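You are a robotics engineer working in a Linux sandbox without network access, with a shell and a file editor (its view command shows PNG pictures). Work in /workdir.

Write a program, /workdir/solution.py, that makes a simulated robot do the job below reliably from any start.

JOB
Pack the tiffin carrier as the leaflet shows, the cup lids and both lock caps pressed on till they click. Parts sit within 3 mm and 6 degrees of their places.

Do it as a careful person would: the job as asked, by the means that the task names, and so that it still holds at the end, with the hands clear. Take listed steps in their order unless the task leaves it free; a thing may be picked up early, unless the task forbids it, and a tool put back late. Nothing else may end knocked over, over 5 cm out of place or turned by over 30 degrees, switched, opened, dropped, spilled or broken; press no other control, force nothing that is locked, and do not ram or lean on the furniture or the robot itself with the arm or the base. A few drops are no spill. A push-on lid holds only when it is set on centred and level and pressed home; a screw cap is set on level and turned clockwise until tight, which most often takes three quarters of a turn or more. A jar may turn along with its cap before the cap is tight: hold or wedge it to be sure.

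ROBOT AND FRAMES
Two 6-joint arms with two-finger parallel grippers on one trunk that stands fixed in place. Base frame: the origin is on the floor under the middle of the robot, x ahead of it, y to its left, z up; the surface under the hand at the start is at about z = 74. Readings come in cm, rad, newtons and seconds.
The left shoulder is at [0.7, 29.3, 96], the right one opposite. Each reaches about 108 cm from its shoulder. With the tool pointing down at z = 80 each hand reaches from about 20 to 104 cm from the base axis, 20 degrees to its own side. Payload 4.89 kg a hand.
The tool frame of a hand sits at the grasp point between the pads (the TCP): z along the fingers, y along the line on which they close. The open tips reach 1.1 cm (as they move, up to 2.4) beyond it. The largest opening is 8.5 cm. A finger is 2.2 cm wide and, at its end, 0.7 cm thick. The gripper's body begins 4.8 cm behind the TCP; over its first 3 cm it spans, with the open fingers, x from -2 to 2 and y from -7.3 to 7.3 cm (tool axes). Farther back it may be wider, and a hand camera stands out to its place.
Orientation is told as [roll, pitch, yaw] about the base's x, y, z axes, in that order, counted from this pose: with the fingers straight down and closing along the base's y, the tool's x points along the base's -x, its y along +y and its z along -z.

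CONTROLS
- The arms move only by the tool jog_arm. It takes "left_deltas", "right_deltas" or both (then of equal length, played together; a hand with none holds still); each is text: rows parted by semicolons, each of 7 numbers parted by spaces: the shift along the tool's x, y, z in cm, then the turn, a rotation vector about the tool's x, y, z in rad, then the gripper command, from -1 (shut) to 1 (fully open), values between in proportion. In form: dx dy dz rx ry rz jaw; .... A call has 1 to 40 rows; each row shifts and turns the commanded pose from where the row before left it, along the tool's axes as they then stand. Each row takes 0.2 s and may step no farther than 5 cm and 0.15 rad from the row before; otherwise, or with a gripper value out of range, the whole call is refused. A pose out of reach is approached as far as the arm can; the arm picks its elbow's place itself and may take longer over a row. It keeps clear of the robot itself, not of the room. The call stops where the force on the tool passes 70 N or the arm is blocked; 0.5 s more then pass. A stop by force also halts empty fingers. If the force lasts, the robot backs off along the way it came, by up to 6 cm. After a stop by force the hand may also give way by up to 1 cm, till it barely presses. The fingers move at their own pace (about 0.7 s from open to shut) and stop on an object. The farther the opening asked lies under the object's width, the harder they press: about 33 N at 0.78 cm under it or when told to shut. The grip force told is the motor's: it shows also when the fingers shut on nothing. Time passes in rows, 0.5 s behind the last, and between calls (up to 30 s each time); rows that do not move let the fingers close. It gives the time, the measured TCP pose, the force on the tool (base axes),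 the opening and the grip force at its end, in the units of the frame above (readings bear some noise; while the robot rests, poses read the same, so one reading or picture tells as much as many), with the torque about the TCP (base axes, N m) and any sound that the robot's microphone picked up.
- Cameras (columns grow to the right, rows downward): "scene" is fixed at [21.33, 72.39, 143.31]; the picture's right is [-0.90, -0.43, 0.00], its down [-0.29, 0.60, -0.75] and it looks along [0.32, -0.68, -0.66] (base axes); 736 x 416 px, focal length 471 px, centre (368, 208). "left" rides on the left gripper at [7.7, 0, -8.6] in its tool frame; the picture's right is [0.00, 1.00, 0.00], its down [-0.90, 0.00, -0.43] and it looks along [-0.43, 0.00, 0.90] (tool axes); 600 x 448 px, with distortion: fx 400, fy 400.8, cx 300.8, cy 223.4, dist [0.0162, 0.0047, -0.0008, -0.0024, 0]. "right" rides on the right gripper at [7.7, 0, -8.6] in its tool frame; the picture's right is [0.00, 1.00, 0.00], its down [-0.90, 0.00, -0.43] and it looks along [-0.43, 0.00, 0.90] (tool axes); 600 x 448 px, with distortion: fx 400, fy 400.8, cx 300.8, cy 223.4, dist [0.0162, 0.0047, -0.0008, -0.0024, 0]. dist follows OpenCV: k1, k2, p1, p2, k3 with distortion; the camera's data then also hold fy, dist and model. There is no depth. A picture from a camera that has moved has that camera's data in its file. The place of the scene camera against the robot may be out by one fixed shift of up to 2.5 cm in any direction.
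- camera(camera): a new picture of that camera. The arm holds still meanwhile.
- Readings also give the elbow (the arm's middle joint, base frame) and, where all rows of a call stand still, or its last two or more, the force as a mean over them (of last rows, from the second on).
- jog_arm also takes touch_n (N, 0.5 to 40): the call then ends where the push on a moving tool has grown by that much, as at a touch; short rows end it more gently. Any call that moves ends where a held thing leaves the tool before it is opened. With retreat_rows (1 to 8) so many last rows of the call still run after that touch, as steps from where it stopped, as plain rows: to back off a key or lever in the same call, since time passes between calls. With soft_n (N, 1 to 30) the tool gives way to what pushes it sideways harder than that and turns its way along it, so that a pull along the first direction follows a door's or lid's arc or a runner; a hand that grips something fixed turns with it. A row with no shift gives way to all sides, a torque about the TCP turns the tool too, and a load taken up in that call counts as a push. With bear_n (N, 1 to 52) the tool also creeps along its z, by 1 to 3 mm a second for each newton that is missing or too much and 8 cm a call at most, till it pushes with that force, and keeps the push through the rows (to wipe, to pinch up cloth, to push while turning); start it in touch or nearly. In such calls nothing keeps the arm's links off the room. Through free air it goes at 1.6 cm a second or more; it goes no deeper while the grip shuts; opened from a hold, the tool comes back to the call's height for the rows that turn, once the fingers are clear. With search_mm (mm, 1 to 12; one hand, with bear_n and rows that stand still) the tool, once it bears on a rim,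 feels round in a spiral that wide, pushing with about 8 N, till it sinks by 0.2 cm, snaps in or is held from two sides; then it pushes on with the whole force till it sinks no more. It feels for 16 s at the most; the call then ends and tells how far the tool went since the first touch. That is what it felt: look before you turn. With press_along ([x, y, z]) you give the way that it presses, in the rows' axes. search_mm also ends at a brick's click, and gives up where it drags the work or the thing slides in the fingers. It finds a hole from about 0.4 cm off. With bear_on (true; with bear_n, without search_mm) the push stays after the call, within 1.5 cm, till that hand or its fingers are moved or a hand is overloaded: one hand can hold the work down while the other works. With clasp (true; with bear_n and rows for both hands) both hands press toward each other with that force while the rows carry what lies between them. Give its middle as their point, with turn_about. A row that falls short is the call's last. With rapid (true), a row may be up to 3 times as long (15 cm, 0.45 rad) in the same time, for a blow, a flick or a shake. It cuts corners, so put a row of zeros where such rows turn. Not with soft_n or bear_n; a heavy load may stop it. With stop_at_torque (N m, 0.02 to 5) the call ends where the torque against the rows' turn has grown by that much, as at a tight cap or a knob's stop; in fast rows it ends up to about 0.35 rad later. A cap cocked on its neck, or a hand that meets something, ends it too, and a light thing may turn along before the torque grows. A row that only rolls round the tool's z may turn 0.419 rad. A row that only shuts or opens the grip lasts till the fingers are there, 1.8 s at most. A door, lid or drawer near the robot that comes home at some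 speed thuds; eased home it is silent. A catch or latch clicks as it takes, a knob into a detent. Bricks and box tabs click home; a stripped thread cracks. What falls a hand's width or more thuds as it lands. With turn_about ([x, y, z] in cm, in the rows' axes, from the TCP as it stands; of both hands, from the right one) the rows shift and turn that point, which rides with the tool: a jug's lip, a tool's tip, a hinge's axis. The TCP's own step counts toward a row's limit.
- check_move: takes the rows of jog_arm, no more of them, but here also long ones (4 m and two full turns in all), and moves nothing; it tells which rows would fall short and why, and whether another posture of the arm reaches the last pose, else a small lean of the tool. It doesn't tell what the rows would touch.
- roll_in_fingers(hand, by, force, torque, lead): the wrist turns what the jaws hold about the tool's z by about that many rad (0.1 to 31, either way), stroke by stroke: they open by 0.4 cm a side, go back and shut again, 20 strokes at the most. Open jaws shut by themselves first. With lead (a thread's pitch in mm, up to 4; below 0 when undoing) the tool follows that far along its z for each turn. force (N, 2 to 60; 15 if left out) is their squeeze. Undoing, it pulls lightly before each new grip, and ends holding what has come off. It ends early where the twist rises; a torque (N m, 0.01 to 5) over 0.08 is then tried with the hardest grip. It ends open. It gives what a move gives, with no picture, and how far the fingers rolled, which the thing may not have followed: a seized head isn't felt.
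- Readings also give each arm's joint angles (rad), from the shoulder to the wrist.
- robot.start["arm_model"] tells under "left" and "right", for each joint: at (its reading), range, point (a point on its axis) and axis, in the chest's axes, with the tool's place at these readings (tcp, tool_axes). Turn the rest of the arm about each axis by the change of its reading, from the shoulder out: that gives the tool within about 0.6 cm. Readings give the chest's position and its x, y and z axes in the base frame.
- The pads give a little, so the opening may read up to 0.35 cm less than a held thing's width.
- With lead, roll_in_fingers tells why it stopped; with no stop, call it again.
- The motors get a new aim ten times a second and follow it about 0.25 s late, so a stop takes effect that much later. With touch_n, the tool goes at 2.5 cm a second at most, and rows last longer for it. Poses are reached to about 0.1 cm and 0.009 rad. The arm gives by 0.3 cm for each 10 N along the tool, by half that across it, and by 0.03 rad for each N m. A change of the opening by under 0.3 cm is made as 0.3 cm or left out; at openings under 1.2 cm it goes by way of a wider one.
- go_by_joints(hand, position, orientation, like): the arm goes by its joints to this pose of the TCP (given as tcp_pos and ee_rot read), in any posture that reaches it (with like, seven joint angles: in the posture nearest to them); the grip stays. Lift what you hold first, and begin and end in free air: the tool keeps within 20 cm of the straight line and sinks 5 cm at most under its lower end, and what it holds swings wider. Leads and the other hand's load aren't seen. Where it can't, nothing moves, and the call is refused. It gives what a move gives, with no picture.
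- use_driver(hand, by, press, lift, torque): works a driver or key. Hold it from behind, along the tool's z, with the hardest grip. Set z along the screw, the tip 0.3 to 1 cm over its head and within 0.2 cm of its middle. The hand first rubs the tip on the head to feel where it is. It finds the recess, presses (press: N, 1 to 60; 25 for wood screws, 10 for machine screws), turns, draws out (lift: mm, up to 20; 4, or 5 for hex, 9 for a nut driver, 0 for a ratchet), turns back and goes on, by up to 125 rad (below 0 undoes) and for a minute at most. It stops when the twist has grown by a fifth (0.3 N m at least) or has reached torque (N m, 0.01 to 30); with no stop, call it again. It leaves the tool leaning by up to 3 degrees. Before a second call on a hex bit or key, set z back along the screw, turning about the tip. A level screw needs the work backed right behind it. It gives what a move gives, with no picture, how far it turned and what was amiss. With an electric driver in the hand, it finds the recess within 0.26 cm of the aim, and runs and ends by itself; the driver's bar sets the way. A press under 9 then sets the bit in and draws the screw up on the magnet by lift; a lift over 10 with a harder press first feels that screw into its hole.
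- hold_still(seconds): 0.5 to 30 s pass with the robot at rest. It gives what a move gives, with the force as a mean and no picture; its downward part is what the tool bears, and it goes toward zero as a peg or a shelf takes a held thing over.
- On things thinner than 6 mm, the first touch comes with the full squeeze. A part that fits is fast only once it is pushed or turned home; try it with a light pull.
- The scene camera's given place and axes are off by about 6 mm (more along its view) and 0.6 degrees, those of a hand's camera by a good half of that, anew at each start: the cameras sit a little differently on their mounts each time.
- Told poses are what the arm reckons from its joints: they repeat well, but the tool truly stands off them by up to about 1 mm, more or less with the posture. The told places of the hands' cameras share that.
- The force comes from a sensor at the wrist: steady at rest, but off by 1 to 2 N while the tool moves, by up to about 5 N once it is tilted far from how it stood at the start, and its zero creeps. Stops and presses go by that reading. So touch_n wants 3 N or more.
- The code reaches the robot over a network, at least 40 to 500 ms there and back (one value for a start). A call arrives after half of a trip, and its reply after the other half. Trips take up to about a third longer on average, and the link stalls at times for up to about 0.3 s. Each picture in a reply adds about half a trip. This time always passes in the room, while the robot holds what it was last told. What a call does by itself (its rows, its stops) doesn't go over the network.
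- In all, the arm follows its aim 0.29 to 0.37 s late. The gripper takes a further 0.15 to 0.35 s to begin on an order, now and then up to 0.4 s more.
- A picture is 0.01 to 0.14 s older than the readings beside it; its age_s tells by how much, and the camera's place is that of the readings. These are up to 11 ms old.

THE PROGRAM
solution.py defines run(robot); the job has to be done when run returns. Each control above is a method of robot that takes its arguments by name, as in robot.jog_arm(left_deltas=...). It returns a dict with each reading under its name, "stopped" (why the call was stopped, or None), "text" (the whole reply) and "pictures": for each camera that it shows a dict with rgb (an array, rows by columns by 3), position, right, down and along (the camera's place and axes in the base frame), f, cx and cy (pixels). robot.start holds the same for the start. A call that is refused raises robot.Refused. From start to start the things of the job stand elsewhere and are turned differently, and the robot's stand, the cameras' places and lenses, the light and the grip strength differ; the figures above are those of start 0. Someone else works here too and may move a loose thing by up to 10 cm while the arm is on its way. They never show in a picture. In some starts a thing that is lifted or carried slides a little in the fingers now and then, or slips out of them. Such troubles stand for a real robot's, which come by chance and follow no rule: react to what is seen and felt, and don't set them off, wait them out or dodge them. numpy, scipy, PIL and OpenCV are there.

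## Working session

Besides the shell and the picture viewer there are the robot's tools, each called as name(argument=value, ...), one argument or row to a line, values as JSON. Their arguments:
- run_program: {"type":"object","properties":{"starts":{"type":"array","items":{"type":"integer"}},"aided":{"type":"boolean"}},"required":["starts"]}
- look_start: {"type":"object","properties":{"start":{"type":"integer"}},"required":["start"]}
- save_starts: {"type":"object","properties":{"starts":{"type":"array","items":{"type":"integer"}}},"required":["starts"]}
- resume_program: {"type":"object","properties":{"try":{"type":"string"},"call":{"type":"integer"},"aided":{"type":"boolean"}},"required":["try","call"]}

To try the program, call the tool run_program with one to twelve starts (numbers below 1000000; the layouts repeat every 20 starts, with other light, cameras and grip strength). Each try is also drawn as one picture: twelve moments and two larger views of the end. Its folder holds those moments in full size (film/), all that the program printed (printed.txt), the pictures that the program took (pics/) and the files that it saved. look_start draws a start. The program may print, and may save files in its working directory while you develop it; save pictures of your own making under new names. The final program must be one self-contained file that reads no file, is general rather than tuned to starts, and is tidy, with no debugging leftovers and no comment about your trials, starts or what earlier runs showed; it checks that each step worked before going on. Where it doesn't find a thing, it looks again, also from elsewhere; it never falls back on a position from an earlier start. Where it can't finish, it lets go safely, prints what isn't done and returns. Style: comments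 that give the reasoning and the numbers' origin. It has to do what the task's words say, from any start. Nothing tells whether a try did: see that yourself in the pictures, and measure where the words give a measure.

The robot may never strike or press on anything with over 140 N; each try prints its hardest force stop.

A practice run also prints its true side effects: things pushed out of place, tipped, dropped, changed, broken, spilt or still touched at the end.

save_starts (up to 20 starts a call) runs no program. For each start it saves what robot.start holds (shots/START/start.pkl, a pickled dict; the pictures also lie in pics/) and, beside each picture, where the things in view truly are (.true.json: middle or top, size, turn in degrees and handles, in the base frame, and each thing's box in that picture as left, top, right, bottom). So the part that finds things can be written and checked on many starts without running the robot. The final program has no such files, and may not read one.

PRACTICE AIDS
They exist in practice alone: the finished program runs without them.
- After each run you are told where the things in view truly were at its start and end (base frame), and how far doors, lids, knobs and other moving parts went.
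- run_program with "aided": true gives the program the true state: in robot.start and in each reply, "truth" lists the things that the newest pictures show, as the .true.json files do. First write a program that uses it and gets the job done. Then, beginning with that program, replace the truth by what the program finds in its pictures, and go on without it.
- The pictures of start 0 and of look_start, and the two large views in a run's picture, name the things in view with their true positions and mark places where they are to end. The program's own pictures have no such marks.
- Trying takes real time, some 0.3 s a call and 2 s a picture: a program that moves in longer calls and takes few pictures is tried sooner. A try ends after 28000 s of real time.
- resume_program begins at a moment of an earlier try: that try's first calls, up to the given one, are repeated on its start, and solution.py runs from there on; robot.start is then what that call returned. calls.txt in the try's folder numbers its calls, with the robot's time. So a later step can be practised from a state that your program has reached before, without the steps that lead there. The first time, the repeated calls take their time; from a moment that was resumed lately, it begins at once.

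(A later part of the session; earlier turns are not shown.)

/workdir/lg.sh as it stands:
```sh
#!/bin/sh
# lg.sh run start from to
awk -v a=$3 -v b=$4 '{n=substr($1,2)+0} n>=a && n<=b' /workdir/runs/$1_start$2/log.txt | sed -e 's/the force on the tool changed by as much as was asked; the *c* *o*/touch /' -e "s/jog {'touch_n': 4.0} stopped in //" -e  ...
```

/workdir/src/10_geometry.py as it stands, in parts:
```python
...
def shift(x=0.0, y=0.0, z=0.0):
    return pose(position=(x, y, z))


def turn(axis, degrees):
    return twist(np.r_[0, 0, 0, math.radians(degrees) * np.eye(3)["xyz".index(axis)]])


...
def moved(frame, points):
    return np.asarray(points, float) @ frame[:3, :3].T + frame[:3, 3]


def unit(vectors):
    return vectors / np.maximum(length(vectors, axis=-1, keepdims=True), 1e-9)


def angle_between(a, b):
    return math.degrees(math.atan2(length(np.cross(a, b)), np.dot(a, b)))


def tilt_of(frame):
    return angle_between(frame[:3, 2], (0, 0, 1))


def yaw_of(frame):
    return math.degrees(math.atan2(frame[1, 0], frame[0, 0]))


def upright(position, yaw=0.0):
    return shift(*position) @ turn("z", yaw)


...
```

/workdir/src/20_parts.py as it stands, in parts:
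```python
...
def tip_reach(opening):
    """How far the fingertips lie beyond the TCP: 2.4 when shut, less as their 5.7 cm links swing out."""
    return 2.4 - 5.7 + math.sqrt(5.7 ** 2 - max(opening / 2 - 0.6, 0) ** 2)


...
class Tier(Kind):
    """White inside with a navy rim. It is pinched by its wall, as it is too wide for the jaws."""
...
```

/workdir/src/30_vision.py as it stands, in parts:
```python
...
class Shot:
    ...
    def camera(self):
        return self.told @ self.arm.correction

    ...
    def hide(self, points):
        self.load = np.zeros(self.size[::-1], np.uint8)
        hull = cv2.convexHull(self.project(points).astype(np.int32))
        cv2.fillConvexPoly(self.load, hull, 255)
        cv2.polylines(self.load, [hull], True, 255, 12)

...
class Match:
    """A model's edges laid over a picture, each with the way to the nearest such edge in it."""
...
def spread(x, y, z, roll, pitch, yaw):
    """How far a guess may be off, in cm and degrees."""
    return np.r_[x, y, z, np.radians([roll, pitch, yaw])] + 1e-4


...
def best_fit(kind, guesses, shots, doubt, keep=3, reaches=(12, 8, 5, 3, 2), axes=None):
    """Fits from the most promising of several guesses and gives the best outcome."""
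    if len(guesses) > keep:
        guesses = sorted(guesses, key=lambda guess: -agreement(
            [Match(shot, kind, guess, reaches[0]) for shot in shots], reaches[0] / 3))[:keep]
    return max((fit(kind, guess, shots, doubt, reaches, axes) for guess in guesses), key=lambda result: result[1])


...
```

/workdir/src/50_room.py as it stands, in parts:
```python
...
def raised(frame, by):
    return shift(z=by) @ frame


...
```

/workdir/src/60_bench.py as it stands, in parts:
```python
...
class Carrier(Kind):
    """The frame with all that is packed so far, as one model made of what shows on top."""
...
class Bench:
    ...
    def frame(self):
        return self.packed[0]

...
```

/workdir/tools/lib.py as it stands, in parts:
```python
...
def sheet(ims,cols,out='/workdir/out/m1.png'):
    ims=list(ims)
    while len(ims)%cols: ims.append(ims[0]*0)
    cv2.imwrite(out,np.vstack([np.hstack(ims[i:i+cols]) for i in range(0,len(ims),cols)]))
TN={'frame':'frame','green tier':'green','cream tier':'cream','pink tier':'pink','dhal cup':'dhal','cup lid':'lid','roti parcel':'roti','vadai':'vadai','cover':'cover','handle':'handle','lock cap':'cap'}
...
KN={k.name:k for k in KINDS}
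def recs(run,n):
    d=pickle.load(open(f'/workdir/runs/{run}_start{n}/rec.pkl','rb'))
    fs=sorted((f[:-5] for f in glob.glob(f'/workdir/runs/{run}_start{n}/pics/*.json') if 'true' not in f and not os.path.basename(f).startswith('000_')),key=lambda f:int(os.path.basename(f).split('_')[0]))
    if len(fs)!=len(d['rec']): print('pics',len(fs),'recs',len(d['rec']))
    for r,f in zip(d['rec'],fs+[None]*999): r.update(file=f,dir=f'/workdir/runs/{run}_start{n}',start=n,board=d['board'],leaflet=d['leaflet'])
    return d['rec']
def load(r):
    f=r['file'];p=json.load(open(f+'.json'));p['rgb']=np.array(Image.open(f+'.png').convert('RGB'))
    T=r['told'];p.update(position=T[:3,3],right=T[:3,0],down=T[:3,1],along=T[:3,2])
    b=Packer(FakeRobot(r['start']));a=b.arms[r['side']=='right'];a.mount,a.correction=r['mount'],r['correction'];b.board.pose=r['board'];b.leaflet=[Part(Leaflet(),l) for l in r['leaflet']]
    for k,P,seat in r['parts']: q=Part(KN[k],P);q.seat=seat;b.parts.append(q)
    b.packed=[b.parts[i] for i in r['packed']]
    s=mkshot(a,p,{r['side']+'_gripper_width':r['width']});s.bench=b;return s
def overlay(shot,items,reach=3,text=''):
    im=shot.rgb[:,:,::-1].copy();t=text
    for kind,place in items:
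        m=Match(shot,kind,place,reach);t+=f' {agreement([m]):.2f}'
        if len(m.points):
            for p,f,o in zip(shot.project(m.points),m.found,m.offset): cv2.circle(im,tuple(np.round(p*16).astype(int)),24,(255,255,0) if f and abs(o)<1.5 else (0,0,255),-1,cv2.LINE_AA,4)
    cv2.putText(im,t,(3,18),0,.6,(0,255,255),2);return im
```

```bash
cd /workdir && ./lg.sh 013 5 695 730 170; echo; ./lg.sh 013 8 330 420 170
```

```text
[700 1792s] measure vadai [72.55 1.25 87.42] sc 0.84 tilt 0 err[-0.15 0.05 0.12] tilt 0/0
[700 1792s] carrier True sc 0.78 shown 0.86 d [-0.04 -0. -0.02] 0.1 err[-0.28 -0.03 0.24] tilt 1/0 dyaw 0.3
[700 1792s] sits True [0.16 0.17 -0.01]
[700 1792s] ATTEMPT vadai [-2.61 2.61 11.2]
[704 1804s] measure vadai [61.04 -12.69 76.26] sc 0.92 tilt 0 err[-0.06 0.01 0.16] tilt 0/0
[704 1804s] carry right cost 3.7 g1.0 pick 0.0/5.55 put 2.7/5.55 lean 12,13 to [67.48 1.43 86.77]
[711 1821s] jog {} stopped in row 1 (right: the held thing left the tool; the commanded pose is now the tcp [61.7, -12.58, 78.06] F [-0.3, -0.3, 0.1] w 3.74
[711 1821s] ! pick the vadai slipped out of the fingers
[714 1828s] ! carry the vadai slipped out of the fingers
[714 1828s] ! attempt the vadai slipped out of the fingers
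[714 1828s] ATTEMPT vadai [-2.61 2.61 11.2]
[718 1840s] measure vadai [50.82 -28.74 76.24] sc 0.91 tilt 0 err[-0.08 0.06 0.14] tilt 0/0
[718 1840s] carry right cost 3.7 g1.0 pick 0.0/5.55 put 2.7/5.55 lean 12,13 to [67.48 1.43 86.77]
[725 1856s] picked w 3.82 gf 1.3
[727 1863s] hold [-0.04 -0. 0.06][0. 0.4 0.] sc 0.58 was err[-0.13 0.04 0.2] tilt 1/1 now err[-0.11 0.06 0.13] tilt 1/1
[727 1863s] carrier True sc 0.92 shown 0.49 d [-0.02 0.02 -0.] -0.0 err[-0.3 -0.01 0.24] tilt 1/0 dyaw 0.2
[729 1865s] hold [-0.3 -0.03 0.4][0. -12.9 0.] sc 0.71 was err[-0.11 0. 0.1] tilt 1/1 now err[0.06 0.12 -0.35] tilt 12/1
[729 1865s] carrier True sc 0.94 shown 0.47 d [-0. 0. -0.] 0.1 err[-0.3 -0.01 0.24] tilt 1/0 dyaw 0.3

[332 792s] measure vadai [82.09 -11.82 87.32] sc 0.83 tilt 0 err[0.09 0.08 0.02] tilt 0/0
[332 792s] carrier True sc 0.81 shown 0.89 d [-0.02 0.02 -0.] 0.1 err[0.09 0.11 0.14] tilt 0/0 dyaw 1.0
[332 792s] sits True [0.14 0.14 -0.06]
[332 792s] ATTEMPT vadai [-2.61 2.61 11.2]
[336 801s] measure vadai [70.33 -32.85 76.19] sc 0.95 tilt 0 err[0.13 0.15 0.09] tilt 0/0
[336 801s] carry right cost 3.8 g1.0 pick 0.0/5.55 put 2.7/5.55 lean 12,12 to [77.02 -12.05 86.62]
[343 817s] picked w 3.85 gf 1.9
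[344 823s] jog {} stopped in row 30 (right: the held thing left the tool; the commanded pose is now th tcp [77.25, -11.86, 96.35] F [-0.6, -1.2, -0.2] w 3.85
[347 828s] ! carry the vadai slipped out of the fingers
[347 828s] ! attempt the vadai slipped out of the fingers
[347 828s] ATTEMPT vadai [-2.61 2.61 11.2]
[351 836s] measure vadai [76.99 -12.1 87.4] sc 0.83 tilt 0 err[0.09 0.1 0.1] tilt 0/0
[351 836s] carrier True sc 0.90 shown 0.65 d [0.01 -0.02 0.02] 0.0 err[0.11 0.09 0.16] tilt 0/0 dyaw 1.0
[351 836s] sits True [-0.03 0.04 0.01]
[351 836s] ATTEMPT vadai [2.61 -2.61 11.2]
[355 846s] measure vadai [70.03 -40.27 76.19] sc 0.94 tilt 0 err[0.13 0.13 0.09] tilt 0/0
[355 846s] carry right cost 3.8 g1.0 pick 0.0/5.55 put 2.8/5.55 lean 12,12 to [82.16 -6.76 86.68]
[362 863s] picked w 3.8 gf 1.9
[364 870s] hold [-0.77 -0.03 1.06][0.2 -18.7 0.1] sc 0.88 was err[0.08 0.15 0.13] tilt 0/0 now err[0.79 0.83 -0.75] tilt 19/0
[364 870s] carrier True sc 0.94 shown 0.54 d [-0.01 0.03 0.] -0.0 err[0.1 0.12 0.16] tilt 0/0 dyaw 1.0
[366 873s] hold [-0. 0. 0.02][-0. 0.1 -0.] sc 0.96 was err[0.55 0.52 -1.01] tilt 0/19 now err[0.55 0.52 -1.03] tilt 0/19
[366 873s] carrier True sc 0.91 shown 0.73 d [0.01 -0.02 0.] 0.0 err[0.11 0.11 0.16] tilt 0/0 dyaw 1.0
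[368 875s] hold [-0.01 0. 0.01][0. 0. 0.] sc 0.96 was err[0.51 0.52 -1.] tilt 0/19 now err[0.52 0.53 -1.02] tilt 0/19
[368 875s] carrier True sc 0.95 shown 0.62 d [-0.03 -0.01 0.] 0.0 err[0.08 0.1 0.16] tilt 0/0 dyaw 1.0
[377 893s] measure vadai [81.58 -7.21 87.68] sc 0.87 tilt 20 err[0.08 0.09 -0.02] tilt 20/15
[377 893s] carrier True sc 0.84 shown 0.89 d [0.02 -0.01 0.] -0.1 err[0.1 0.08 0.16] tilt 0/0 dyaw 0.9
[377 893s] sits False [-0.43 0.58 0.25]
[377 893s] ! attempt the vadai does not sit right
[377 893s] ATTEMPT vadai [2.61 -2.61 11.2]
[381 900s] measure vadai [81.6 -7.23 87.64] sc 0.89 tilt 20 err[0.1 0.07 -0.06] tilt 20/15
[381 900s] carrier True sc 0.85 shown 0.91 d [-0. -0.01 -0.02] -0.1 err[0.1 0.08 0.14] tilt 0/0 dyaw 0.8
[381 900s] sits False [-0.43 0.57 0.23]
[381 900s] plan_relay
[381 900s] carry right cost 7.3 g2.0 pick 3.9/5.55 put 1.4/5.55 lean 5,24 to [68.27 9.07 75.]
[388 937s] jog {} stopped in row 1 (right: the held thing left the tool; the commanded pose is now the tcp [81.32, -7.59, 89.36] F [-0.6, -1.1, 0.9] w 3.85
[390 941s] picked w 3.85 gf 1.3
[390 941s] put_down
[392 948s] hold [-0.58 -0.02 0.61][-0. -16.3 0.1] sc 0.83 was err[0.09 0.1 -0.05] tilt 0/5 now err[0.78 0.47 -0.37] tilt 16/5
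[397 961s] ATTEMPT vadai [2.61 -2.61 11.2]
[401 970s] measure vadai [67.5 8.61 76.19] sc 0.95 tilt 0 err[0.1 0.11 0.09] tilt 0/0
[401 970s] carry right cost 3.8 g1.0 pick 0.0/5.55 put 2.7/5.55 lean 12,12 to [82.17 -6.79 86.66]
[408 985s] picked w 3.8 gf 2.6
[410 991s] hold [-0.61 -0.02 0.86][0.2 -14.1 0.] sc 0.90 was err[0.08 0.11 0.09] tilt 0/0 now err[0.65 0.65 -0.62] tilt 14/0
[410 991s] carrier True sc 0.93 shown 0.53 d [-0.03 0.04 0.] 0.1 err[0.07 0.12 0.14] tilt 0/0 dyaw 0.9
[411 993s] jog {} stopped in row 4 (right: the held thing left the tool; the commanded pose is now the tcp [81.68, -7.3, 96.64] F [-0.7, -0.9, -0.4] w 3.8
[414 997s] ! carry the vadai slipped out of the fingers
[414 997s] ! attempt the vadai slipped out of the fingers
[414 997s] ATTEMPT vadai [2.61 -2.61 11.2]
[418 1005s] measure vadai [81.95 -6.81 87.38] sc 0.84 tilt 0 err[0.15 0.19 0.08] tilt 0/0
[418 1005s] carrier True sc 0.90 shown 0.69 d [0.02 -0.02 0.01] -0.2 err[0.09 0.1 0.15] tilt 0/0 dyaw 0.7
[418 1005s] sits True [-0.04 0.21 -0.04]
[418 1005s] ATTEMPT vadai [2.61 2.61 11.2]
```

```bash
cd /workdir && cat > solution.py <<'E'
import numpy as np
def run(robot):
    S=dict(w=5.55)
    def rows(*vs): return '; '.join(' '.join(f'{x:.4f}' for x in v)+f' 0 0 0 {2*S["w"]/8.53-1:.5f}' for v in vs)
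    def g(w):
        S['w']=w;r=robot.jog_arm(right_deltas=rows((0,0,0)));return f"{r['right_gripper_width']}/{r['right_gripper_force']}"
    def rd():
        r=robot.hold_still(seconds=0.5);return f"{r['right_gripper_width']}/{r['right_gripper_force']}"
    def rel():
        r=robot.camera(camera='right');t=min((t for t in r['truth'] if 'vadai' in t['name']),key=lambda t:np.linalg.norm(np.array(t['centre'][:2])-(62,-24)));return np.round(t['centre'],2).tolist(),t['tilt']
    up=np.array([-np.sin(0.211)*-1*-1,0,-np.cos(0.211)])
    from scipy.spatial.transform import Rotation as R
    A=R.from_euler('xyz',robot.start['right_ee_rot']).as_matrix()@np.diag([-1,1,-1]);up=A.T@(0,0,1);sx=A.T@(1,0,0);sy=A.T@(0,1,0)
    for w in (4.12,4.08,4.05,4.02,4.05,4.08):
        g(4.5);print(w,g(w),rd(),rd(),rd(),rel())
        r=robot.jog_arm(right_deltas=rows(*[up*s for s in (.25,.6,1,1,1,.6,.25,0)]));print('  up',r['stopped'],r['right_gripper_force'],r['right_contact_force'],rel())
        z=r['right_tcp_pos'][2]
        if not r['stopped']:
            seq=[]
            for d in (up,-sx,sy): seq+=[d*s for s in (.75,1.8,3,3,1.8,.75,-.75,-1.8,-3,-3,-1.8,-.75)]
            r=robot.jog_arm(right_deltas=rows(*seq,(0,0,0)));print('  shake',r['stopped'],r['right_gripper_force'],rel())
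            if r['stopped']: return
        z=r['right_tcp_pos'][2]-77.72
        robot.jog_arm(right_deltas=rows(*[-up*z/8]*8,(0,0,0)))
E
```

```text
(no output)
```

resume_program(
  try="013_start13",
  call=348,
  aided=true,
)

```text
start 13: the program ran to its end; ended at 906 s after 43 calls; force stops 0; side effects: none; picture: runs/016_start13/film.png
truly, at the start (base frame, cm): tiffin frame middle [79.5, 5.5, 84.4], turned -90.0 degrees; green tiffin tier middle [83.5, 41.0, 77.6], turned 0.0 degrees; cream tiffin tier middle [83.5, 24.0, 77.6], turned 0.0 degrees; pink tiffin tier middle [83.5, -13.0, 77.6], turned 0.0 degrees; dhal cup middle [70.5, 45.0, 76.5], turned -90.0 degrees; dhal cup middle [71.8, 54.9, 75.5], turned 47.0 degrees; roti parcel middle [57.6, 26.2, 76.1], turned 92.0 degrees; roti parcel middle [70.7, 24.0, 76.6], turned -90.0 degrees; vadai fritter middle [70.1, -22.9, 76.1], turned -86.0 degrees; vadai fritter middle [70.0, -8.1, 76.1], turned 65.0 degrees; vadai fritter middle [58.7, 13.8, 75.7], turned -92.0 degrees; vadai fritter middle [62.0, -24.1, 76.1], turned -74.0 degrees; tiffin cover middle [84.5, -30.3, 76.6], turned -90.0 degrees; tiffin handle middle [64.5, 5.5, 78.8], turned -90.0 degrees; orange cup lid middle [63.2, 51.8, 75.3], turned 97.0 degrees; orange cup lid middle [63.4, 40.5, 75.8], turned 0.0 degrees
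truly, at the end (base frame, cm): tiffin frame middle [73.6, 5.5, 84.4], turned -90.0 degrees; green tiffin tier middle [73.8, 5.4, 78.9], turned -90.0 degrees; cream tiffin tier middle [73.8, 5.5, 83.6], turned -90.0 degrees; pink tiffin tier middle [73.7, 5.4, 88.3], turned 90.0 degrees; vadai fritter middle [76.1, 3.0, 87.3], turned -127.0 degrees; vadai fritter middle [70.0, -8.1, 76.1], turned 65.0 degrees; vadai fritter middle [58.7, 13.8, 75.7], turned -92.0 degrees; vadai fritter middle [60.8, -26.9, 76.1], turned -83.0 degrees; tiffin cover middle [84.5, -30.3, 76.6], turned -90.0 degrees; tiffin handle middle [64.5, 5.5, 78.8], turned -90.0 degrees; brass lock cap middle [72.9, -28.6, 75.8], turned -151.0 degrees; brass lock cap middle [60.3, -3.1, 75.8], turned 110.0 degrees; brown work board middle [76.5, 5.5, 75.1], turned -90.0 degrees
4.12 4.11/0.9 4.11/1.0 4.11/1.0 4.11/0.5 ([62.0, -24.0, 76.1], 0)
  up None 0.7 [0.6, -0.8, -1.7] ([62.0, -24.0, 80.7], 0)
  shake None 0.7 ([62.0, -24.1, 80.8], 0)
4.08 4.11/0.3 4.11/0.2 4.11/0.2 4.11/0.7 ([61.9, -24.0, 76.1], 0)
  up None 0.9 [-0.2, -1.3, -1.8] ([62.0, -24.0, 80.8], 0)
  shake None 0.7 ([61.9, -24.0, 80.8], 0)
4.05 4.05/1.1 4.05/0.8 4.05/0.6 4.05/0.9 ([61.9, -24.0, 76.1], 0)
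  up None 1.4 [-0.1, -1.1, -1.7] ([61.9, -24.0, 80.8], 0)
  shake None 0.7 ([61.9, -24.0, 80.8], 0)
4.02 3.85/1.9 3.87/2.2 3.87/1.8 3.87/1.6 ([61.9, -24.0, 76.1], 0)
  up None 1.5 [-0.4, -0.6, -1.7] ([61.9, -24.0, 80.8], 0)
  shake stopped in row 7 (right hand): the held thing left the tool; the commanded pose is now the measured one 0.0 ([60.8, -26.9, 76.1], 0)
```

```bash
cd /workdir && python - <<'E'
s=open('solution.py').read()
s=s.replace("for w in (4.12,4.08,4.05,4.02,4.05,4.08):","for w in (4.12,4.1,4.1,4.12,4.1,4.14,4.1,4.08,4.1,4.12,4.1,4.08,4.06,4.02,4.02,4.02,4.0,4.0,4.0):")
s=s.replace("print(w,g(w),rd(),rd(),rd(),rel())","print(w,g(w),rd(),end=' ')")
s=s.replace("print('  up',r['stopped'],r['right_gripper_force'],r['right_contact_force'],rel())","print('up',r['stopped'],r['right_gripper_width'],r['right_gripper_force'],end=' ')")
s=s.replace("print('  shake',r['stopped'],r['right_gripper_force'],rel())","print('shake',r['stopped'],r['right_gripper_width'],r['right_gripper_force'],rel())")
open('solution.py','w').write(s)
E
```

```text
(no output)
```

resume_program(
  try="013_start13",
  call=348,
  aided=true,
)

```text
start 13: the program ran to its end; ended at 1165 s after 133 calls; force stops 0; side effects: tf vadai3 is still touched; picture: runs/017_start13/film.png
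truly, at the start (base frame, cm): tiffin frame middle [79.5, 5.5, 84.4], turned -90.0 degrees; green tiffin tier middle [83.5, 41.0, 77.6], turned 0.0 degrees; cream tiffin tier middle [83.5, 24.0, 77.6], turned 0.0 degrees; pink tiffin tier middle [83.5, -13.0, 77.6], turned 0.0 degrees; dhal cup middle [70.5, 45.0, 76.5], turned -90.0 degrees; dhal cup middle [71.8, 54.9, 75.5], turned 47.0 degrees; roti parcel middle [57.6, 26.2, 76.1], turned 92.0 degrees; roti parcel middle [70.7, 24.0, 76.6], turned -90.0 degrees; vadai fritter middle [70.1, -22.9, 76.1], turned -86.0 degrees; vadai fritter middle [70.0, -8.1, 76.1], turned 65.0 degrees; vadai fritter middle [58.7, 13.8, 75.7], turned -92.0 degrees; vadai fritter middle [62.0, -24.1, 76.1], turned -74.0 degrees; tiffin cover middle [84.5, -30.3, 76.6], turned -90.0 degrees; tiffin handle middle [64.5, 5.5, 78.8], turned -90.0 degrees; orange cup lid middle [63.2, 51.8, 75.3], turned 97.0 degrees; orange cup lid middle [63.4, 40.5, 75.8], turned 0.0 degrees
truly, at the end (base frame, cm): tiffin frame middle [73.6, 5.5, 84.4], turned -90.0 degrees; green tiffin tier middle [73.8, 5.4, 78.9], turned -90.0 degrees; cream tiffin tier middle [73.8, 5.5, 83.6], turned -90.0 degrees; pink tiffin tier middle [73.7, 5.4, 88.3], turned 90.0 degrees; vadai fritter middle [76.1, 3.0, 87.3], turned -127.0 degrees; vadai fritter middle [58.7, 13.8, 75.7], turned -92.0 degrees; vadai fritter middle [61.7, -23.5, 76.1], turned -79.0 degrees; tiffin cover middle [84.5, -30.3, 76.6], turned -90.0 degrees; tiffin handle middle [64.5, 5.5, 78.8], turned -90.0 degrees; brass lock cap middle [60.3, -3.1, 75.8], turned 110.0 degrees; brown work board middle [76.5, 5.5, 75.1], turned -90.0 degrees
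4.12 4.11/0.9 4.11/1.0 up None 4.11 0.2 shake None 4.11 0.5 ([61.9, -24.1, 80.7], 0)
4.1 4.11/1.5 4.11/1.1 up None 4.11 0.7 shake None 4.11 1.0 ([61.9, -24.0, 80.8], 0)
4.1 4.16/0.9 4.16/0.5 up None 4.16 0.7 shake None 4.16 0.9 ([61.9, -24.0, 80.8], 0)
4.12 4.16/0.3 4.16/0.5 up None 4.16 0.6 shake None 4.16 0.8 ([61.9, -24.0, 80.8], 0)
4.1 4.16/0.1 4.16/0.1 up None 4.16 0.0 shake None 4.16 0.2 ([61.9, -24.0, 76.1], 0)
4.14 4.16/0.0 4.16/0.1 up None 4.16 0.2 shake None 4.16 0.1 ([61.9, -23.9, 76.1], 0)
4.1 4.16/0.1 4.16/0.1 up None 4.16 0.1 shake None 4.16 0.1 ([61.9, -23.9, 76.1], 0)
4.08 4.07/0.6 4.07/1.0 up None 4.07 1.4 shake None 4.07 0.8 ([61.8, -23.8, 80.8], 0)
4.1 4.07/0.6 4.11/0.8 up None 4.07 0.9 shake None 4.07 1.3 ([61.8, -23.8, 80.8], 0)
4.12 4.11/0.5 4.11/0.0 up None 4.11 0.1 shake None 4.11 0.8 ([61.8, -23.8, 80.8], 0)
4.1 4.11/0.1 4.11/1.1 up None 4.11 0.2 shake None 4.11 0.8 ([61.7, -23.8, 80.8], 0)
4.08 4.05/1.3 4.05/0.8 up None 4.05 0.7 shake None 4.05 0.1 ([61.7, -23.7, 80.8], 0)
4.06 4.07/1.0 4.07/1.3 up None 4.07 0.9 shake None 4.07 0.5 ([61.7, -23.7, 80.8], 0)
4.02 4.0/0.6 4.0/0.6 up None 4.0 0.5 shake None 4.0 1.1 ([61.7, -23.6, 80.8], 0)
4.02 4.0/0.7 4.0/1.1 up None 4.0 0.3 shake None 4.0 0.9 ([61.7, -23.6, 80.8], 0)
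4.02 4.05/0.7 4.05/1.4 up None 4.05 0.8 shake None 4.05 0.4 ([61.7, -23.6, 80.8], 0)
4.0 4.05/0.9 4.05/0.8 up None 4.05 0.4 shake None 4.05 0.4 ([61.6, -23.6, 80.8], 0)
4.0 4.07/0.9 4.07/0.7 up None 4.07 0.8 shake None 4.07 0.1 ([61.6, -23.5, 80.8], 0)
4.0 4.0/1.0 4.0/0.2 up None 3.96 0.8 shake None 3.96 0.3 ([61.6, -23.5, 80.8], 0)
```

```bash
cd /workdir && cat > tools/t9.py <<'E'
exec(open('/workdir/tools/lib.py').read())
# true in-hand offsets against the nominal hold, first hold of each carry
for n in (0,1,2,5,8,13):
    out=[];first=None;prev=None
    for r in recs('013',n):
        if r['load'] and 'check_hold' in r['where']:
            if prev is None or not prev['load']: first=r['hold']
            k=KN[r['load']];tool=r['told']@inverse(r['mount']);P=tool@first;m=moved(P,k.middle)
            c=[t for t in r['truth'] if TN[k.name] in t['name']]
            if c:
                t=min(c,key=lambda t:length(m-t['centre']));e=m-t['centre']
                if length(e)>0.28 or abs(t['tilt']-tilt_of(P))>2.5: out.append(f"{r['n']} {k.name} {e} {tilt_of(P):.0f}/{t['tilt']}")
        prev=r
    print(n,len(out),' | '.join(out[:14]))
E
python tools/t9.py; python - <<'E'
import json,glob
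o=[]
for n in range(20):
    for t in json.load(open(glob.glob(f'/workdir/shots/{n}/pics/*scene.true.json')[0])) if 1 else []:
        pass
    break
print(type(t),t if isinstance(t,dict) else '')
E
```

```text
0 1 331 pink tier [-0.21 -0.1  -0.01] 3/0
1 4 164 dhal cup [-0.07 -0.06 -0.05] 4/1 | 174 dhal cup [-0.06 -0.06 -0.03] 3/0 | 464 pink tier [ 0.   -0.06  0.72] 2/2 | 466 pink tier [0.15 0.05 0.69] 1/0
2 5 68 green tier [ 0.13 -0.17 -0.21] 1/1 | 206 dhal cup [-0.13 -0.16  0.09] 5/0 | 251 dhal cup [-0.07 -0.16  0.16] 1/4 | 256 dhal cup [-0.1  -0.07  0.13] 3/0 | 580 vadai [ 0.04 -0.05  0.02] 0/5
5 9 228 cream tier [-0.08 -0.01 -0.02] 7/3 | 233 cream tier [-0.08  0.02 -0.04] 7/2 | 238 cream tier [-0.05 -0.   -0.04] 8/3 | 240 cream tier [ 0.04 -0.08 -0.05] 8/2 | 617 pink tier [ 0.01 -0.02  0.3 ] 1/2 | 619 pink tier [-0.08  0.18  0.28] 1/0 | 753 vadai [-0.02  0.12  0.13] 1/9 | 755 vadai [-0.08  0.06  0.1 ] 20/11 | 757 vadai [-0.1   0.02  0.09] 21/11
8 5 297 pink tier [0.19 0.07 0.26] 0/1 | 319 vadai [0.13 0.02 0.03] 0/3 | 321 vadai [ 0.12  0.05 -0.  ] 14/17 | 323 vadai [0.12 0.1  0.02] 14/17 | 392 vadai [ 0.09  0.1  -0.05] 0/5
13 4 72 green tier [-0.13 -0.01  0.36] 0/1 | 193 cup lid [ 0.01  0.04 -0.11] 1/4 | 227 cream tier [-0.14 -0.02  0.32] 1/1 | 229 cream tier [-0.1   0.02  0.33] 0/1
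<class 'str'> 
```

```bash
cd /workdir && ./lg.sh 013 1 452 472 170; grep -h " hold " runs/013_start*/log.txt | wc -l; python - <<'E'
import json,glob
d=json.load(open(glob.glob(f'/workdir/shots/0/pics/*scene.true.json')[0]));print(type(d),list(d)[:5])
E
```

```text
[455 1175s] measure pink tier [73.63 -22.94 77.67] sc 0.90 tilt 0 err[0.13 -0.04 0.07] tilt 0/0 dyaw -0.3
[455 1175s] carry right cost 0.6 g0.0 pick 0.0/2.64 put 0.6/2.64 lean 0,2 to [69.75 -4.52 85.84]
[462 1194s] picked w 0.45 gf 29.3
[464 1202s] hold [-0.04 -0.08 0.63][0.6 0. 1.6] sc 0.85 was err[0. -0.06 0.72] tilt 2/2 dyaw 1.7 now err[0.06 -0. 0.09] tilt 1/2 dyaw 0.2
[464 1202s] carrier False sc 0.47 shown 0.31 d [0. 0. 0.] 0.0 err[0.23 0. 0.19] tilt 2/0 dyaw 0.6
[464 1202s] put_down
[466 1211s] hold [0. -0. -0.][0. 0. -0.] sc 0.90 was err[0.2 -0.02 0.06] tilt 0/0 dyaw -0.3 now err[0.2 -0.02 0.06] tilt 0/0 dyaw -0.3
[468 1217s] row 16 (right: touch tcp [73.67, -29.64, 80.44] F [1.3, 0.6, -1.5] w 0.45
[468 1217s] left 0.18
[471 1222s] ! carry the carrier is not seen under the hand
[471 1222s] ! attempt the carrier is not seen under the hand
[471 1222s] ATTEMPT pink tier [0. 0. 10.7]
[471 1222s] find_carrier
261
<class 'dict'> ['time_s', 'things']
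```

```bash
cd /workdir && cat > tools/t10.py <<'E'
exec(open('/workdir/tools/lib.py').read())
rows=collections.defaultdict(list)
for n in (0,1,2,5,8,13):
    prev=None
    for r in recs('013',n):
        if r['load'] and 'check_hold' in r['where'] and not (prev and prev['load']) and r['load']!='vadai':
            k=KN[r['load']];s=load(r);P0=s.tool@r['hold']
            if len(rows[k.name])>=7: prev=r;continue
            o=[]
            for dz in (0,0.25,0.6):
                P=raised(P0,dz)
                near,sc=fit(k,P,[s],spread(0.1,0.1,0,0,0,1),(5,3,2))
                pads=s.tool@shift(z=tip_reach(k.width)-0.8)
                gs=[raised(pads@turn('y',sw)@inverse(pads)@P,-d) for d,sw in itertools.product((0,0.3,0.6,1.0),(0,-15,15))]
                far,fs=best_fit(k,gs,[s],spread(*k.slack),3,(24,14,8,5,3,2),pads)
                dn=moved(near,k.middle)-moved(P0,k.middle);df=moved(far,k.middle)-moved(P0,k.middle)
                o.append(f"n {sc:.2f} {length(dn[:2]):.2f} f {fs:.2f} {length(df[:2]):.2f} {df[2]:+.2f} {angle_between(far[:3,2],P0[:3,2]):3.0f}")
            rows[k.name].append(f"{n:2d} {r['n']:3d} "+' | '.join(o))
        prev=r
for k,v in rows.items(): print(k);print('\n'.join(v))
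E
time python tools/t10.py
```

```text
green tier
 0  68 n 0.63 0.09 f 0.88 0.10 -0.16   0 | n 0.39 0.16 f 0.88 0.10 -0.16   0 | n 0.14 0.04 f 0.88 0.10 -0.16   0
 1  69 n 0.78 0.14 f 0.81 0.08 -0.08   1 | n 0.34 0.13 f 0.83 0.09 -0.08   1 | n 0.17 0.06 f 0.83 0.09 -0.08   1
 2  68 n 0.72 0.15 f 0.81 0.20 +0.06   1 | n 0.26 0.15 f 0.81 0.20 +0.06   1 | n 0.07 0.08 f 0.81 0.20 +0.06   0
 5  71 n 0.56 0.06 f 0.81 0.09 -0.13   1 | n 0.37 0.12 f 0.82 0.09 -0.13   1 | n 0.16 0.07 f 0.82 0.09 -0.13   1
 8  68 n 0.70 0.15 f 0.74 0.17 +0.03   1 | n 0.57 0.31 f 0.74 0.17 +0.03   1 | n 0.09 0.04 f 0.74 0.17 +0.03   1
13  72 n 0.32 0.15 f 0.77 0.11 -0.45   1 | n 0.12 0.09 f 0.77 0.11 -0.45   1 | n 0.13 0.07 f 0.77 0.11 -0.45   1
dhal cup
 0  95 n 0.68 0.03 f 0.76 0.13 +0.11   0 | n 0.27 0.10 f 0.76 0.13 +0.11   0 | n 0.08 0.02 f 0.76 0.14 +0.11   0
 0 119 n 0.86 0.10 f 0.87 0.19 +0.08   1 | n 0.17 0.01 f 0.87 0.19 +0.08   1 | n 0.12 0.03 f 0.87 0.19 +0.08   1
 1  92 n 0.66 0.04 f 0.75 0.13 +0.12   0 | n 0.31 0.11 f 0.75 0.13 +0.12   0 | n 0.16 0.07 f 0.75 0.13 +0.12   0
 1 142 n 0.62 0.01 f 0.74 0.09 +0.13   0 | n 0.63 0.16 f 0.74 0.09 +0.13   0 | n 0.15 0.07 f 0.74 0.09 +0.13   0
 1 192 n 0.74 0.05 f 0.75 0.07 +0.02   0 | n 0.26 0.00 f 0.75 0.07 +0.02   0 | n 0.16 0.07 f 0.75 0.07 +0.02   0
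 1 242 n 0.74 0.09 f 0.74 0.09 +0.01   0 | n 0.23 0.03 f 0.74 0.09 +0.01   0 | n 0.10 0.03 f 0.74 0.09 +0.01   0
 1 266 n 0.71 0.05 f 0.78 0.12 +0.09   0 | n 0.42 0.16 f 0.78 0.12 +0.09   0 | n 0.17 0.14 f 0.78 0.12 +0.09   0
cup lid
 0 144 n 0.74 0.04 f 0.87 0.05 -0.11   0 | n 0.37 0.11 f 0.87 0.05 -0.11   0 | n 0.16 0.06 f 0.87 0.05 -0.11   0
 0 185 n 0.77 0.06 f 0.90 0.04 -0.12   1 | n 0.40 0.13 f 0.90 0.04 -0.12   1 | n 0.29 0.11 f 0.90 0.04 -0.12   1
 1 291 n 0.75 0.01 f 0.83 0.10 +0.11   0 | n 0.64 0.17 f 0.83 0.10 +0.11   0 | n 0.12 0.08 f 0.83 0.10 +0.10   0
 1 330 n 0.61 0.09 f 0.87 0.09 -0.21   0 | n 0.43 0.12 f 0.87 0.09 -0.21   0 | n 0.10 0.05 f 0.87 0.09 -0.21   0
 2 329 n 0.69 0.04 f 0.84 0.18 -0.20   1 | n 0.42 0.13 f 0.85 0.16 -0.17   1 | n 0.09 0.04 f 0.86 0.15 -0.17   1
 2 366 n 0.81 0.03 f 0.86 0.05 -0.04   3 | n 0.54 0.09 f 0.85 0.06 -0.06   3 | n 0.23 0.13 f 0.86 0.05 -0.04   3
 2 389 n 0.58 0.08 f 0.86 0.11 -0.26   1 | n 0.37 0.11 f 0.86 0.10 -0.26   1 | n 0.18 0.09 f 0.86 0.10 -0.26   1
cream tier
 0 221 n 0.79 0.17 f 0.92 0.09 -0.14   0 | n 0.06 0.05 f 0.92 0.09 -0.14   0 | n 0.03 0.07 f 0.93 0.10 -0.14   1
 1 365 n 0.81 0.08 f 0.87 0.09 -0.15   1 | n 0.68 0.19 f 0.87 0.10 -0.21   0 | n 0.11 0.07 f 0.87 0.09 -0.21   0
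 2 444 n 0.70 0.07 f 0.93 0.69 +0.06   3 | n 0.65 0.22 f 0.94 0.25 +0.02   0 | n 0.03 0.01 f 0.93 0.23 +0.02   0
 5 211 n 0.68 0.19 f 0.80 0.27 -0.12   4 | n 0.08 0.08 f 0.80 0.27 -0.12   4 | n 0.02 0.03 f 0.80 0.27 -0.12   4
 5 262 n 0.70 0.15 f 0.75 0.17 -0.04   3 | n 0.10 0.10 f 0.78 0.11 -0.06   1 | n 0.02 0.03 f 0.76 0.27 -0.05   4
 5 312 n 0.67 0.19 f 0.78 0.14 -0.07   3 | n 0.10 0.11 f 0.78 0.14 -0.07   3 | n 0.04 0.03 f 0.78 0.14 -0.07   3
 5 360 n 0.65 0.18 f 0.80 0.11 -0.12   1 | n 0.07 0.09 f 0.80 0.11 -0.12   1 | n 0.02 0.03 f 0.80 0.11 -0.12   1
roti parcel
 0 243 n 0.62 0.06 f 0.79 0.09 -0.19   0 | n 0.30 0.05 f 0.79 0.09 -0.19   0 | n 0.25 0.17 f 0.79 0.09 -0.19   0
 0 268 n 0.65 0.07 f 0.71 0.05 -0.11   0 | n 0.37 0.12 f 0.71 0.06 -0.11   0 | n 0.35 0.21 f 0.71 0.05 -0.11   0
 1 387 n 0.71 0.06 f 0.79 0.05 -0.12   1 | n 0.42 0.12 f 0.79 0.05 -0.12   1 | n 0.35 0.19 f 0.79 0.05 -0.12   1
 1 411 n 0.66 0.09 f 0.73 0.12 -0.11   0 | n 0.41 0.17 f 0.72 0.12 -0.11   0 | n 0.30 0.15 f 0.72 0.12 -0.11   0
 2 471 n 0.61 0.06 f 0.78 0.03 -0.19   0 | n 0.38 0.14 f 0.78 0.03 -0.19   0 | n 0.22 0.14 f 0.78 0.03 -0.19   0
 2 495 n 0.60 0.07 f 0.70 0.10 -0.17   0 | n 0.38 0.11 f 0.70 0.10 -0.17   0 | n 0.35 0.20 f 0.70 0.10 -0.17   0
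 5 468 n 0.75 0.02 f 0.79 0.04 -0.06   0 | n 0.38 0.08 f 0.79 0.04 -0.06   0 | n 0.35 0.20 f 0.79 0.04 -0.06   0
pink tier
 0 297 n 0.72 0.08 f 0.85 0.09 -0.09   0 | n 0.41 0.12 f 0.85 0.09 -0.09   1 | n 0.16 0.08 f 0.85 0.09 -0.09   0
 0 321 n 0.73 0.08 f 0.86 0.09 -0.06   1 | n 0.40 0.12 f 0.86 0.09 -0.06   1 | n 0.16 0.07 f 0.86 0.09 -0.06   1
 0 355 n 0.73 0.08 f 0.86 0.09 -0.08   1 | n 0.44 0.13 f 0.86 0.09 -0.08   1 | n 0.16 0.08 f 0.86 0.09 -0.08   1
 0 379 n 0.71 0.13 f 0.85 0.09 -0.15   1 | n 0.34 0.13 f 0.85 0.09 -0.14   1 | n 0.13 0.06 f 0.85 0.09 -0.14   1
 0 403 n 0.70 0.08 f 0.86 0.09 -0.11   1 | n 0.38 0.11 f 0.86 0.09 -0.11   1 | n 0.14 0.07 f 0.86 0.09 -0.11   1
 0 427 n 0.72 0.09 f 0.84 0.09 -0.09   1 | n 0.44 0.15 f 0.85 0.09 -0.09   1 | n 0.16 0.07 f 0.85 0.09 -0.09   1
 0 451 n 0.71 0.09 f 0.85 0.09 -0.09   1 | n 0.42 0.12 f 0.85 0.09 -0.09   1 | n 0.14 0.09 f 0.85 0.09 -0.09   1
real	0m10.042s
user	0m7.773s
sys	0m0.183s
```

```bash
cd /workdir && cat > tools/t11.py <<'E'
exec(open('/workdir/tools/lib.py').read())
res=collections.defaultdict(list);sc_=collections.defaultdict(list)
for n in (0,1,2,5,8,13):
    prev=None;cnt=0
    for r in recs('013',n):
        if r['load'] and 'check_hold' in r['where'] and 'hover' in r['where']:
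            if not (prev and prev['load']): first=r['hold'];cnt=0
            cnt+=1
            k=KN[r['load']]
            if cnt>(1 if k.threaded else 2) or k is VADAI: prev=r;continue
            s=load(r);P0=s.tool@first;b=s.bench
            near,sc=fit(k,P0,[s],spread(0.1,0.1,0,0,0,1),(5,3,2))
            pads=s.tool@shift(z=tip_reach(k.width)-0.8)
            far,fs=fit(k,P0,[s],spread(*k.slack),(14,8,5,3,2),pads)
            s.hide(moved(far,k.body));C=Carrier(b.packed)
            F0=b.frame.pose;m=moved(F0,C.middle);F=upright(m-C.middle,yaw_of(F0))
            F1,cs=fit(C,F,[s],spread(0.15,0.15,0,0,0,0.7));sh=Match(s,C,F1,3).share_shown
            false=max(fit(C,shift(d*np.cos(a),d*np.sin(a))@F,[s],spread(0.15,0.15,0,0,0,0.7))[1] for d in (2,5) for a in np.arange(0,6,1.5))
            sc_[k.name].append(f'{cs:.2f}({sh:.2f},{false:.2f})')
            tp=[t for t in r['truth'] if TN[k.name] in t['name']];top=[p for p in b.packed if p.kind.threaded or p.kind is FRAME][-1]
            tc=[t for t in r['truth'] if TN[top.kind.name] in t['name']]
            if tp and tc:
                t=min(tp,key=lambda t:length(moved(P0,k.middle)-t['centre']));tr=np.array(t['centre'])-tc[0]['centre']
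                A=s.tool[:3,:3];ax=unit(A[:,0]*(1,1,0));ay=unit(A[:,1]*(1,1,0))
                res[k.name].append([v for F_ in (F,F1) for P in (P0,near,far) for e in [moved(P,k.middle)-F_[:3,3]-tr] for v in (e@ax,e@ay)])
        prev=r
print('cols: old frame: nominal xy, near xy, far xy; refit frame: the same')
for k,v in res.items(): v=np.array(v);print(k,len(v));print('  mean',np.mean(v,0));print('  std ',np.std(v,0));print('  ',' '.join(sc_[k][:12]))
E
time python tools/t11.py
```

```text
cols: old frame: nominal xy, near xy, far xy; refit frame: the same
green tier 6
  mean [-0.08  0.02 -0.01 -0.01 -0.04 -0.   -0.09  0.01 -0.02 -0.02 -0.05 -0.01]
  std  [0.1  0.11 0.07 0.04 0.04 0.03 0.1  0.11 0.08 0.04 0.04 0.03]
   0.94(0.47,0.23) 0.90(0.45,0.20) 0.96(0.26,0.15) 0.94(0.47,0.21) 0.99(0.26,0.09) 0.92(0.45,0.17)
dhal cup 34
  mean [-0.01  0.    0.01  0.01  0.07  0.01 -0.01 -0.01  0.01 -0.    0.07 -0.  ]
  std  [0.07 0.06 0.07 0.06 0.05 0.06 0.07 0.04 0.07 0.05 0.04 0.05]
   0.93(0.87,0.17) 0.90(0.65,0.09) 0.91(0.79,0.18) 0.91(0.80,0.11) 0.95(0.93,0.16) 0.89(0.71,0.11) 0.94(0.94,0.17) 0.88(0.71,0.10) 0.94(0.93,0.16) 0.90(0.71,0.10) 0.94(0.93,0.13) 0.90(0.71,0.11)
cup lid 24
  mean [-0.01  0.01  0.02  0.02 -0.06  0.03 -0.   -0.    0.03  0.01 -0.04  0.02]
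  std  [0.09 0.06 0.11 0.07 0.08 0.06 0.06 0.04 0.08 0.05 0.06 0.05]
   0.95(0.78,0.13) 0.82(0.64,0.11) 0.83(0.74,0.26) 0.75(0.82,0.11) 0.94(0.84,0.11) 0.84(0.69,0.12) 0.86(0.75,0.26) 0.84(0.81,0.20) 0.92(0.81,0.16) 0.79(0.75,0.14) 0.89(0.75,0.27) 0.88(0.77,0.16)
cream tier 11
  mean [-0.01 -0.07 -0.02  0.06 -0.01  0.03 -0.02 -0.08 -0.03  0.05 -0.02  0.02]
  std  [0.05 0.09 0.06 0.07 0.11 0.07 0.04 0.08 0.05 0.06 0.11 0.06]
   0.79(0.38,0.26) 0.66(0.41,0.21) 0.64(0.25,0.13) 0.61(0.43,0.30) 0.65(0.42,0.31) 0.65(0.42,0.26) 0.63(0.42,0.34) 0.63(0.42,0.33) 0.63(0.42,0.31) 0.74(0.42,0.23) 0.69(0.38,0.22)
roti parcel 24
  mean [ 0.01 -0.    0.01  0.03 -0.06  0.02  0.01 -0.    0.    0.03 -0.06  0.02]
  std  [0.06 0.07 0.06 0.08 0.07 0.08 0.05 0.04 0.04 0.07 0.05 0.05]
   0.93(0.49,0.36) 0.85(0.44,0.28) 0.88(0.56,0.14) 0.85(0.53,0.18) 0.93(0.55,0.35) 0.85(0.49,0.26) 0.82(0.58,0.22) 0.80(0.62,0.18) 0.95(0.50,0.34) 0.91(0.45,0.23) 0.94(0.59,0.17) 0.92(0.55,0.12)
pink tier 24
  mean [ 0.    0.11  0.01  0.03 -0.02  0.04 -0.04  0.12 -0.03  0.04 -0.06  0.05]
  std  [0.05 0.08 0.05 0.05 0.05 0.05 0.05 0.08 0.07 0.06 0.07 0.06]
   0.53(0.36,0.38) 0.58(0.36,0.34) 0.57(0.36,0.33) 0.56(0.36,0.37) 0.58(0.36,0.38) 0.56(0.36,0.37) 0.55(0.36,0.35) 0.56(0.36,0.37) 0.55(0.31,0.34) 0.48(0.30,0.36) 0.49(0.31,0.33) 0.55(0.32,0.35)
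real	0m15.053s
user	0m10.434s
sys	0m0.258s
```

```bash
cd /workdir && cat > tools/t12.py <<'E'
exec(open('/workdir/tools/lib.py').read())
ims=[]
for n,c in ((0,297),(1,464),(5,211),(2,444),(8,297),(13,304)):
    r=[r for r in recs('013',n) if r['n']==c][0];k=KN[r['load']];s=load(r);b=s.bench;P0=s.tool@r['hold']
    pads=s.tool@shift(z=tip_reach(k.width)-0.8);far,fs=fit(k,P0,[s],spread(*k.slack),(24,14,8,5,3,2),pads)
    im=overlay(s,[(k,far)]);s.hide(moved(far,k.body));C=Carrier(b.packed);F0=b.frame.pose;m=moved(F0,C.middle);F=upright(m-C.middle,yaw_of(F0))
    F1,cs=fit(C,F,[s],spread(0.15,0.15,0,0,0,0.7));s.rgb=im[:,:,::-1];ims.append(overlay(s,[(C,F1)],text='         '))
sheet(ims,3)
E
python tools/t12.py
```

```text
(no output)
```

View /workdir/out/m1.png

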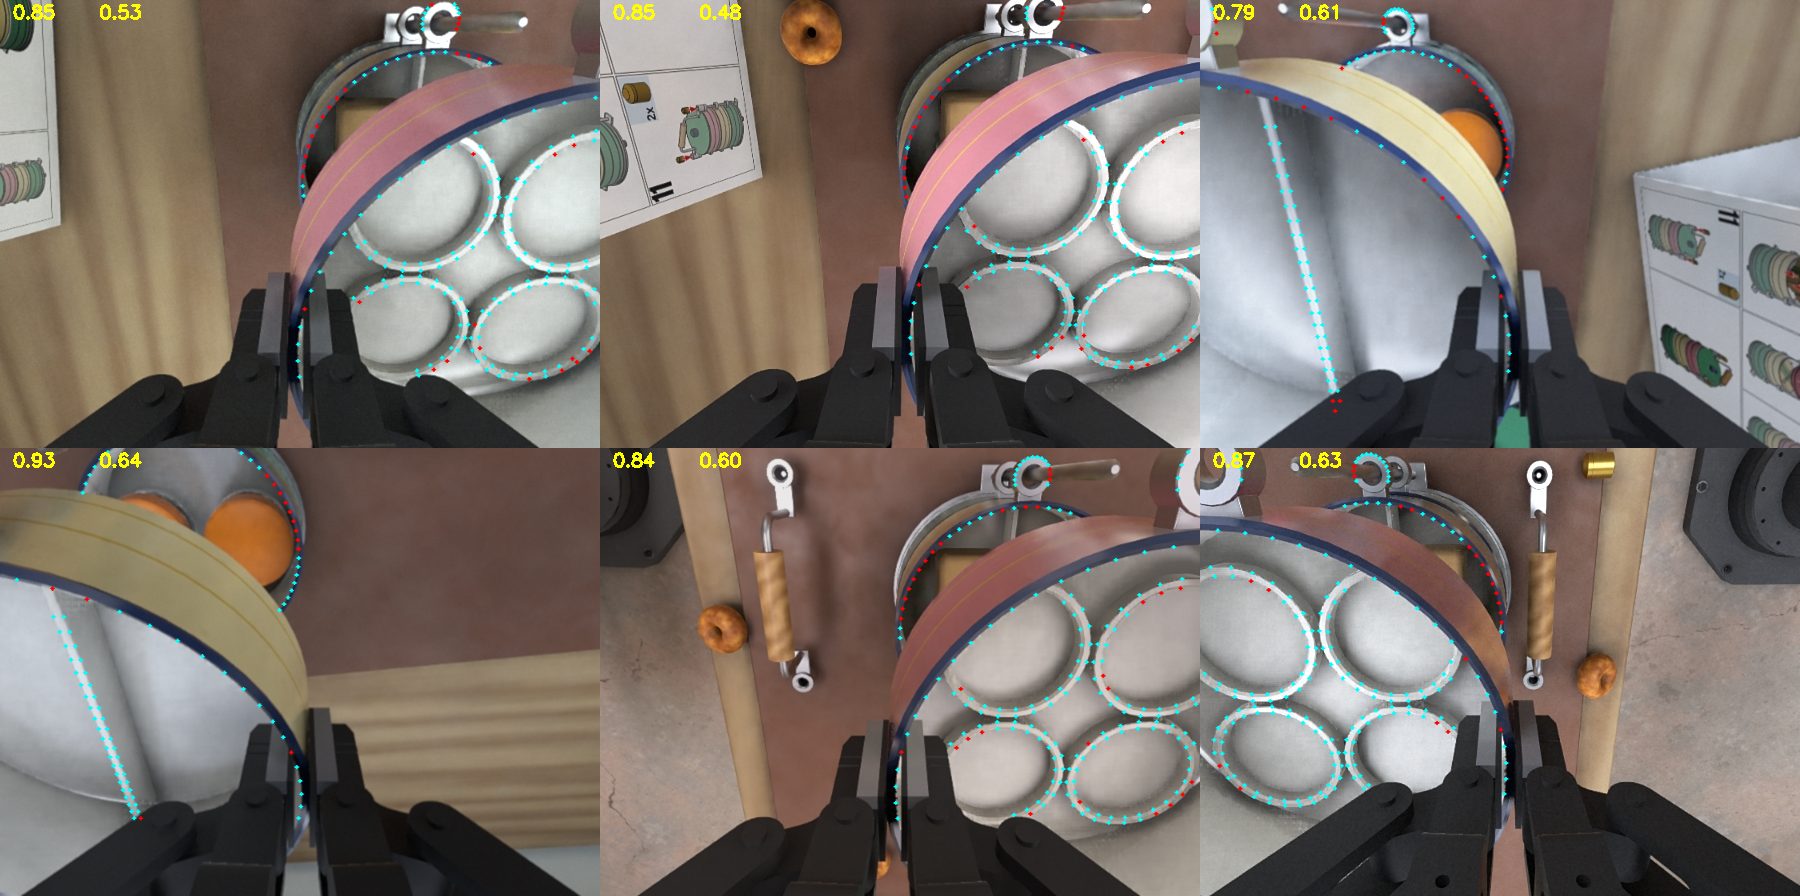

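```bash
cd /workdir && cat > tools/t13.py <<'E'
exec(open('/workdir/tools/lib.py').read())
data=[]
for n in (0,1,2,5,8,13):
    prev=None;seen=collections.Counter()
    for r in recs('013',n):
        if r['load'] and 'hover' in r['where'] and not (prev and prev['load']) and seen[r['load']]<1:
            seen[r['load']]+=1
            k=KN[r['load']];s=load(r);P0=s.tool@r['hold'];s.hide(moved(P0,k.body));data.append((k,s))
        prev=r
def ev(tag):
    o=collections.defaultdict(list)
    for k,s in data:
        b=s.bench;C=Carrier(b.packed);F0=b.frame.pose;m=moved(F0,C.middle);F=upright(m-C.middle,yaw_of(F0))
        F1,cs=fit(C,F,[s],spread(0.15,0.15,0,0,0,0.7))
        false=max(fit(C,shift(d*np.cos(a),d*np.sin(a))@F,[s],spread(0.15,0.15,0,0,0,0.7))[1] for d in (2,5) for a in np.arange(0,6,1.5))
        o[k.name].append((cs,false,length(F1[:2,3]-F[:2,3])))
    print(tag,' | '.join(f"{k[:6]} {np.min(v,0)[0]:.2f}/{np.max(v,0)[1]:.2f}/{np.mean(v,0)[2]:.2f}" for k,v in o.items()))
ev('base')
for _,s in data: s.l0=s.channels[0]
for d in (0.3,0.25,0.2):
    for _,s in data: s.channels[0]=np.sqrt(s.l0*7)/d
    ev(f'sqrt{d}')
for d in (0.06,):
    for _,s in data: s.channels[0]=np.log(s.l0*7+8)/d
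    ev(f'log{d}')
for _,s in data: s.channels[0]=s.l0
Tier.rim[:,6]=WARM;ev('warm')
E
python tools/t13.py
```

```text
base green  0.88/0.23/0.02 | dhal c 0.90/0.17/0.06 | cup li 0.92/0.16/0.05 | cream  0.62/0.29/0.05 | roti p 0.88/0.39/0.12 | pink t 0.54/0.40/0.04 | vadai 0.90/0.50/0.20
sqrt0.3 green  0.89/0.24/0.03 | dhal c 0.90/0.19/0.06 | cup li 0.92/0.17/0.05 | cream  0.64/0.31/0.05 | roti p 0.87/0.37/0.12 | pink t 0.54/0.42/0.04 | vadai 0.90/0.50/0.20
sqrt0.25 green  0.89/0.24/0.03 | dhal c 0.90/0.18/0.06 | cup li 0.92/0.17/0.05 | cream  0.64/0.31/0.05 | roti p 0.87/0.40/0.12 | pink t 0.54/0.46/0.04 | vadai 0.90/0.51/0.20
sqrt0.2 green  0.89/0.28/0.03 | dhal c 0.90/0.21/0.06 | cup li 0.92/0.19/0.05 | cream  0.67/0.32/0.05 | roti p 0.87/0.41/0.12 | pink t 0.56/0.53/0.04 | vadai 0.90/0.55/0.20
log0.06 green  0.90/0.23/0.03 | dhal c 0.90/0.17/0.06 | cup li 0.91/0.17/0.05 | cream  0.64/0.30/0.05 | roti p 0.83/0.38/0.12 | pink t 0.54/0.48/0.04 | vadai 0.89/0.48/0.20
warm green  0.88/0.23/0.02 | dhal c 0.88/0.14/0.06 | cup li 0.85/0.13/0.05 | cream  0.76/0.31/0.07 | roti p 0.84/0.35/0.13 | pink t 0.75/0.38/0.04 | vadai 0.86/0.49/0.20
```

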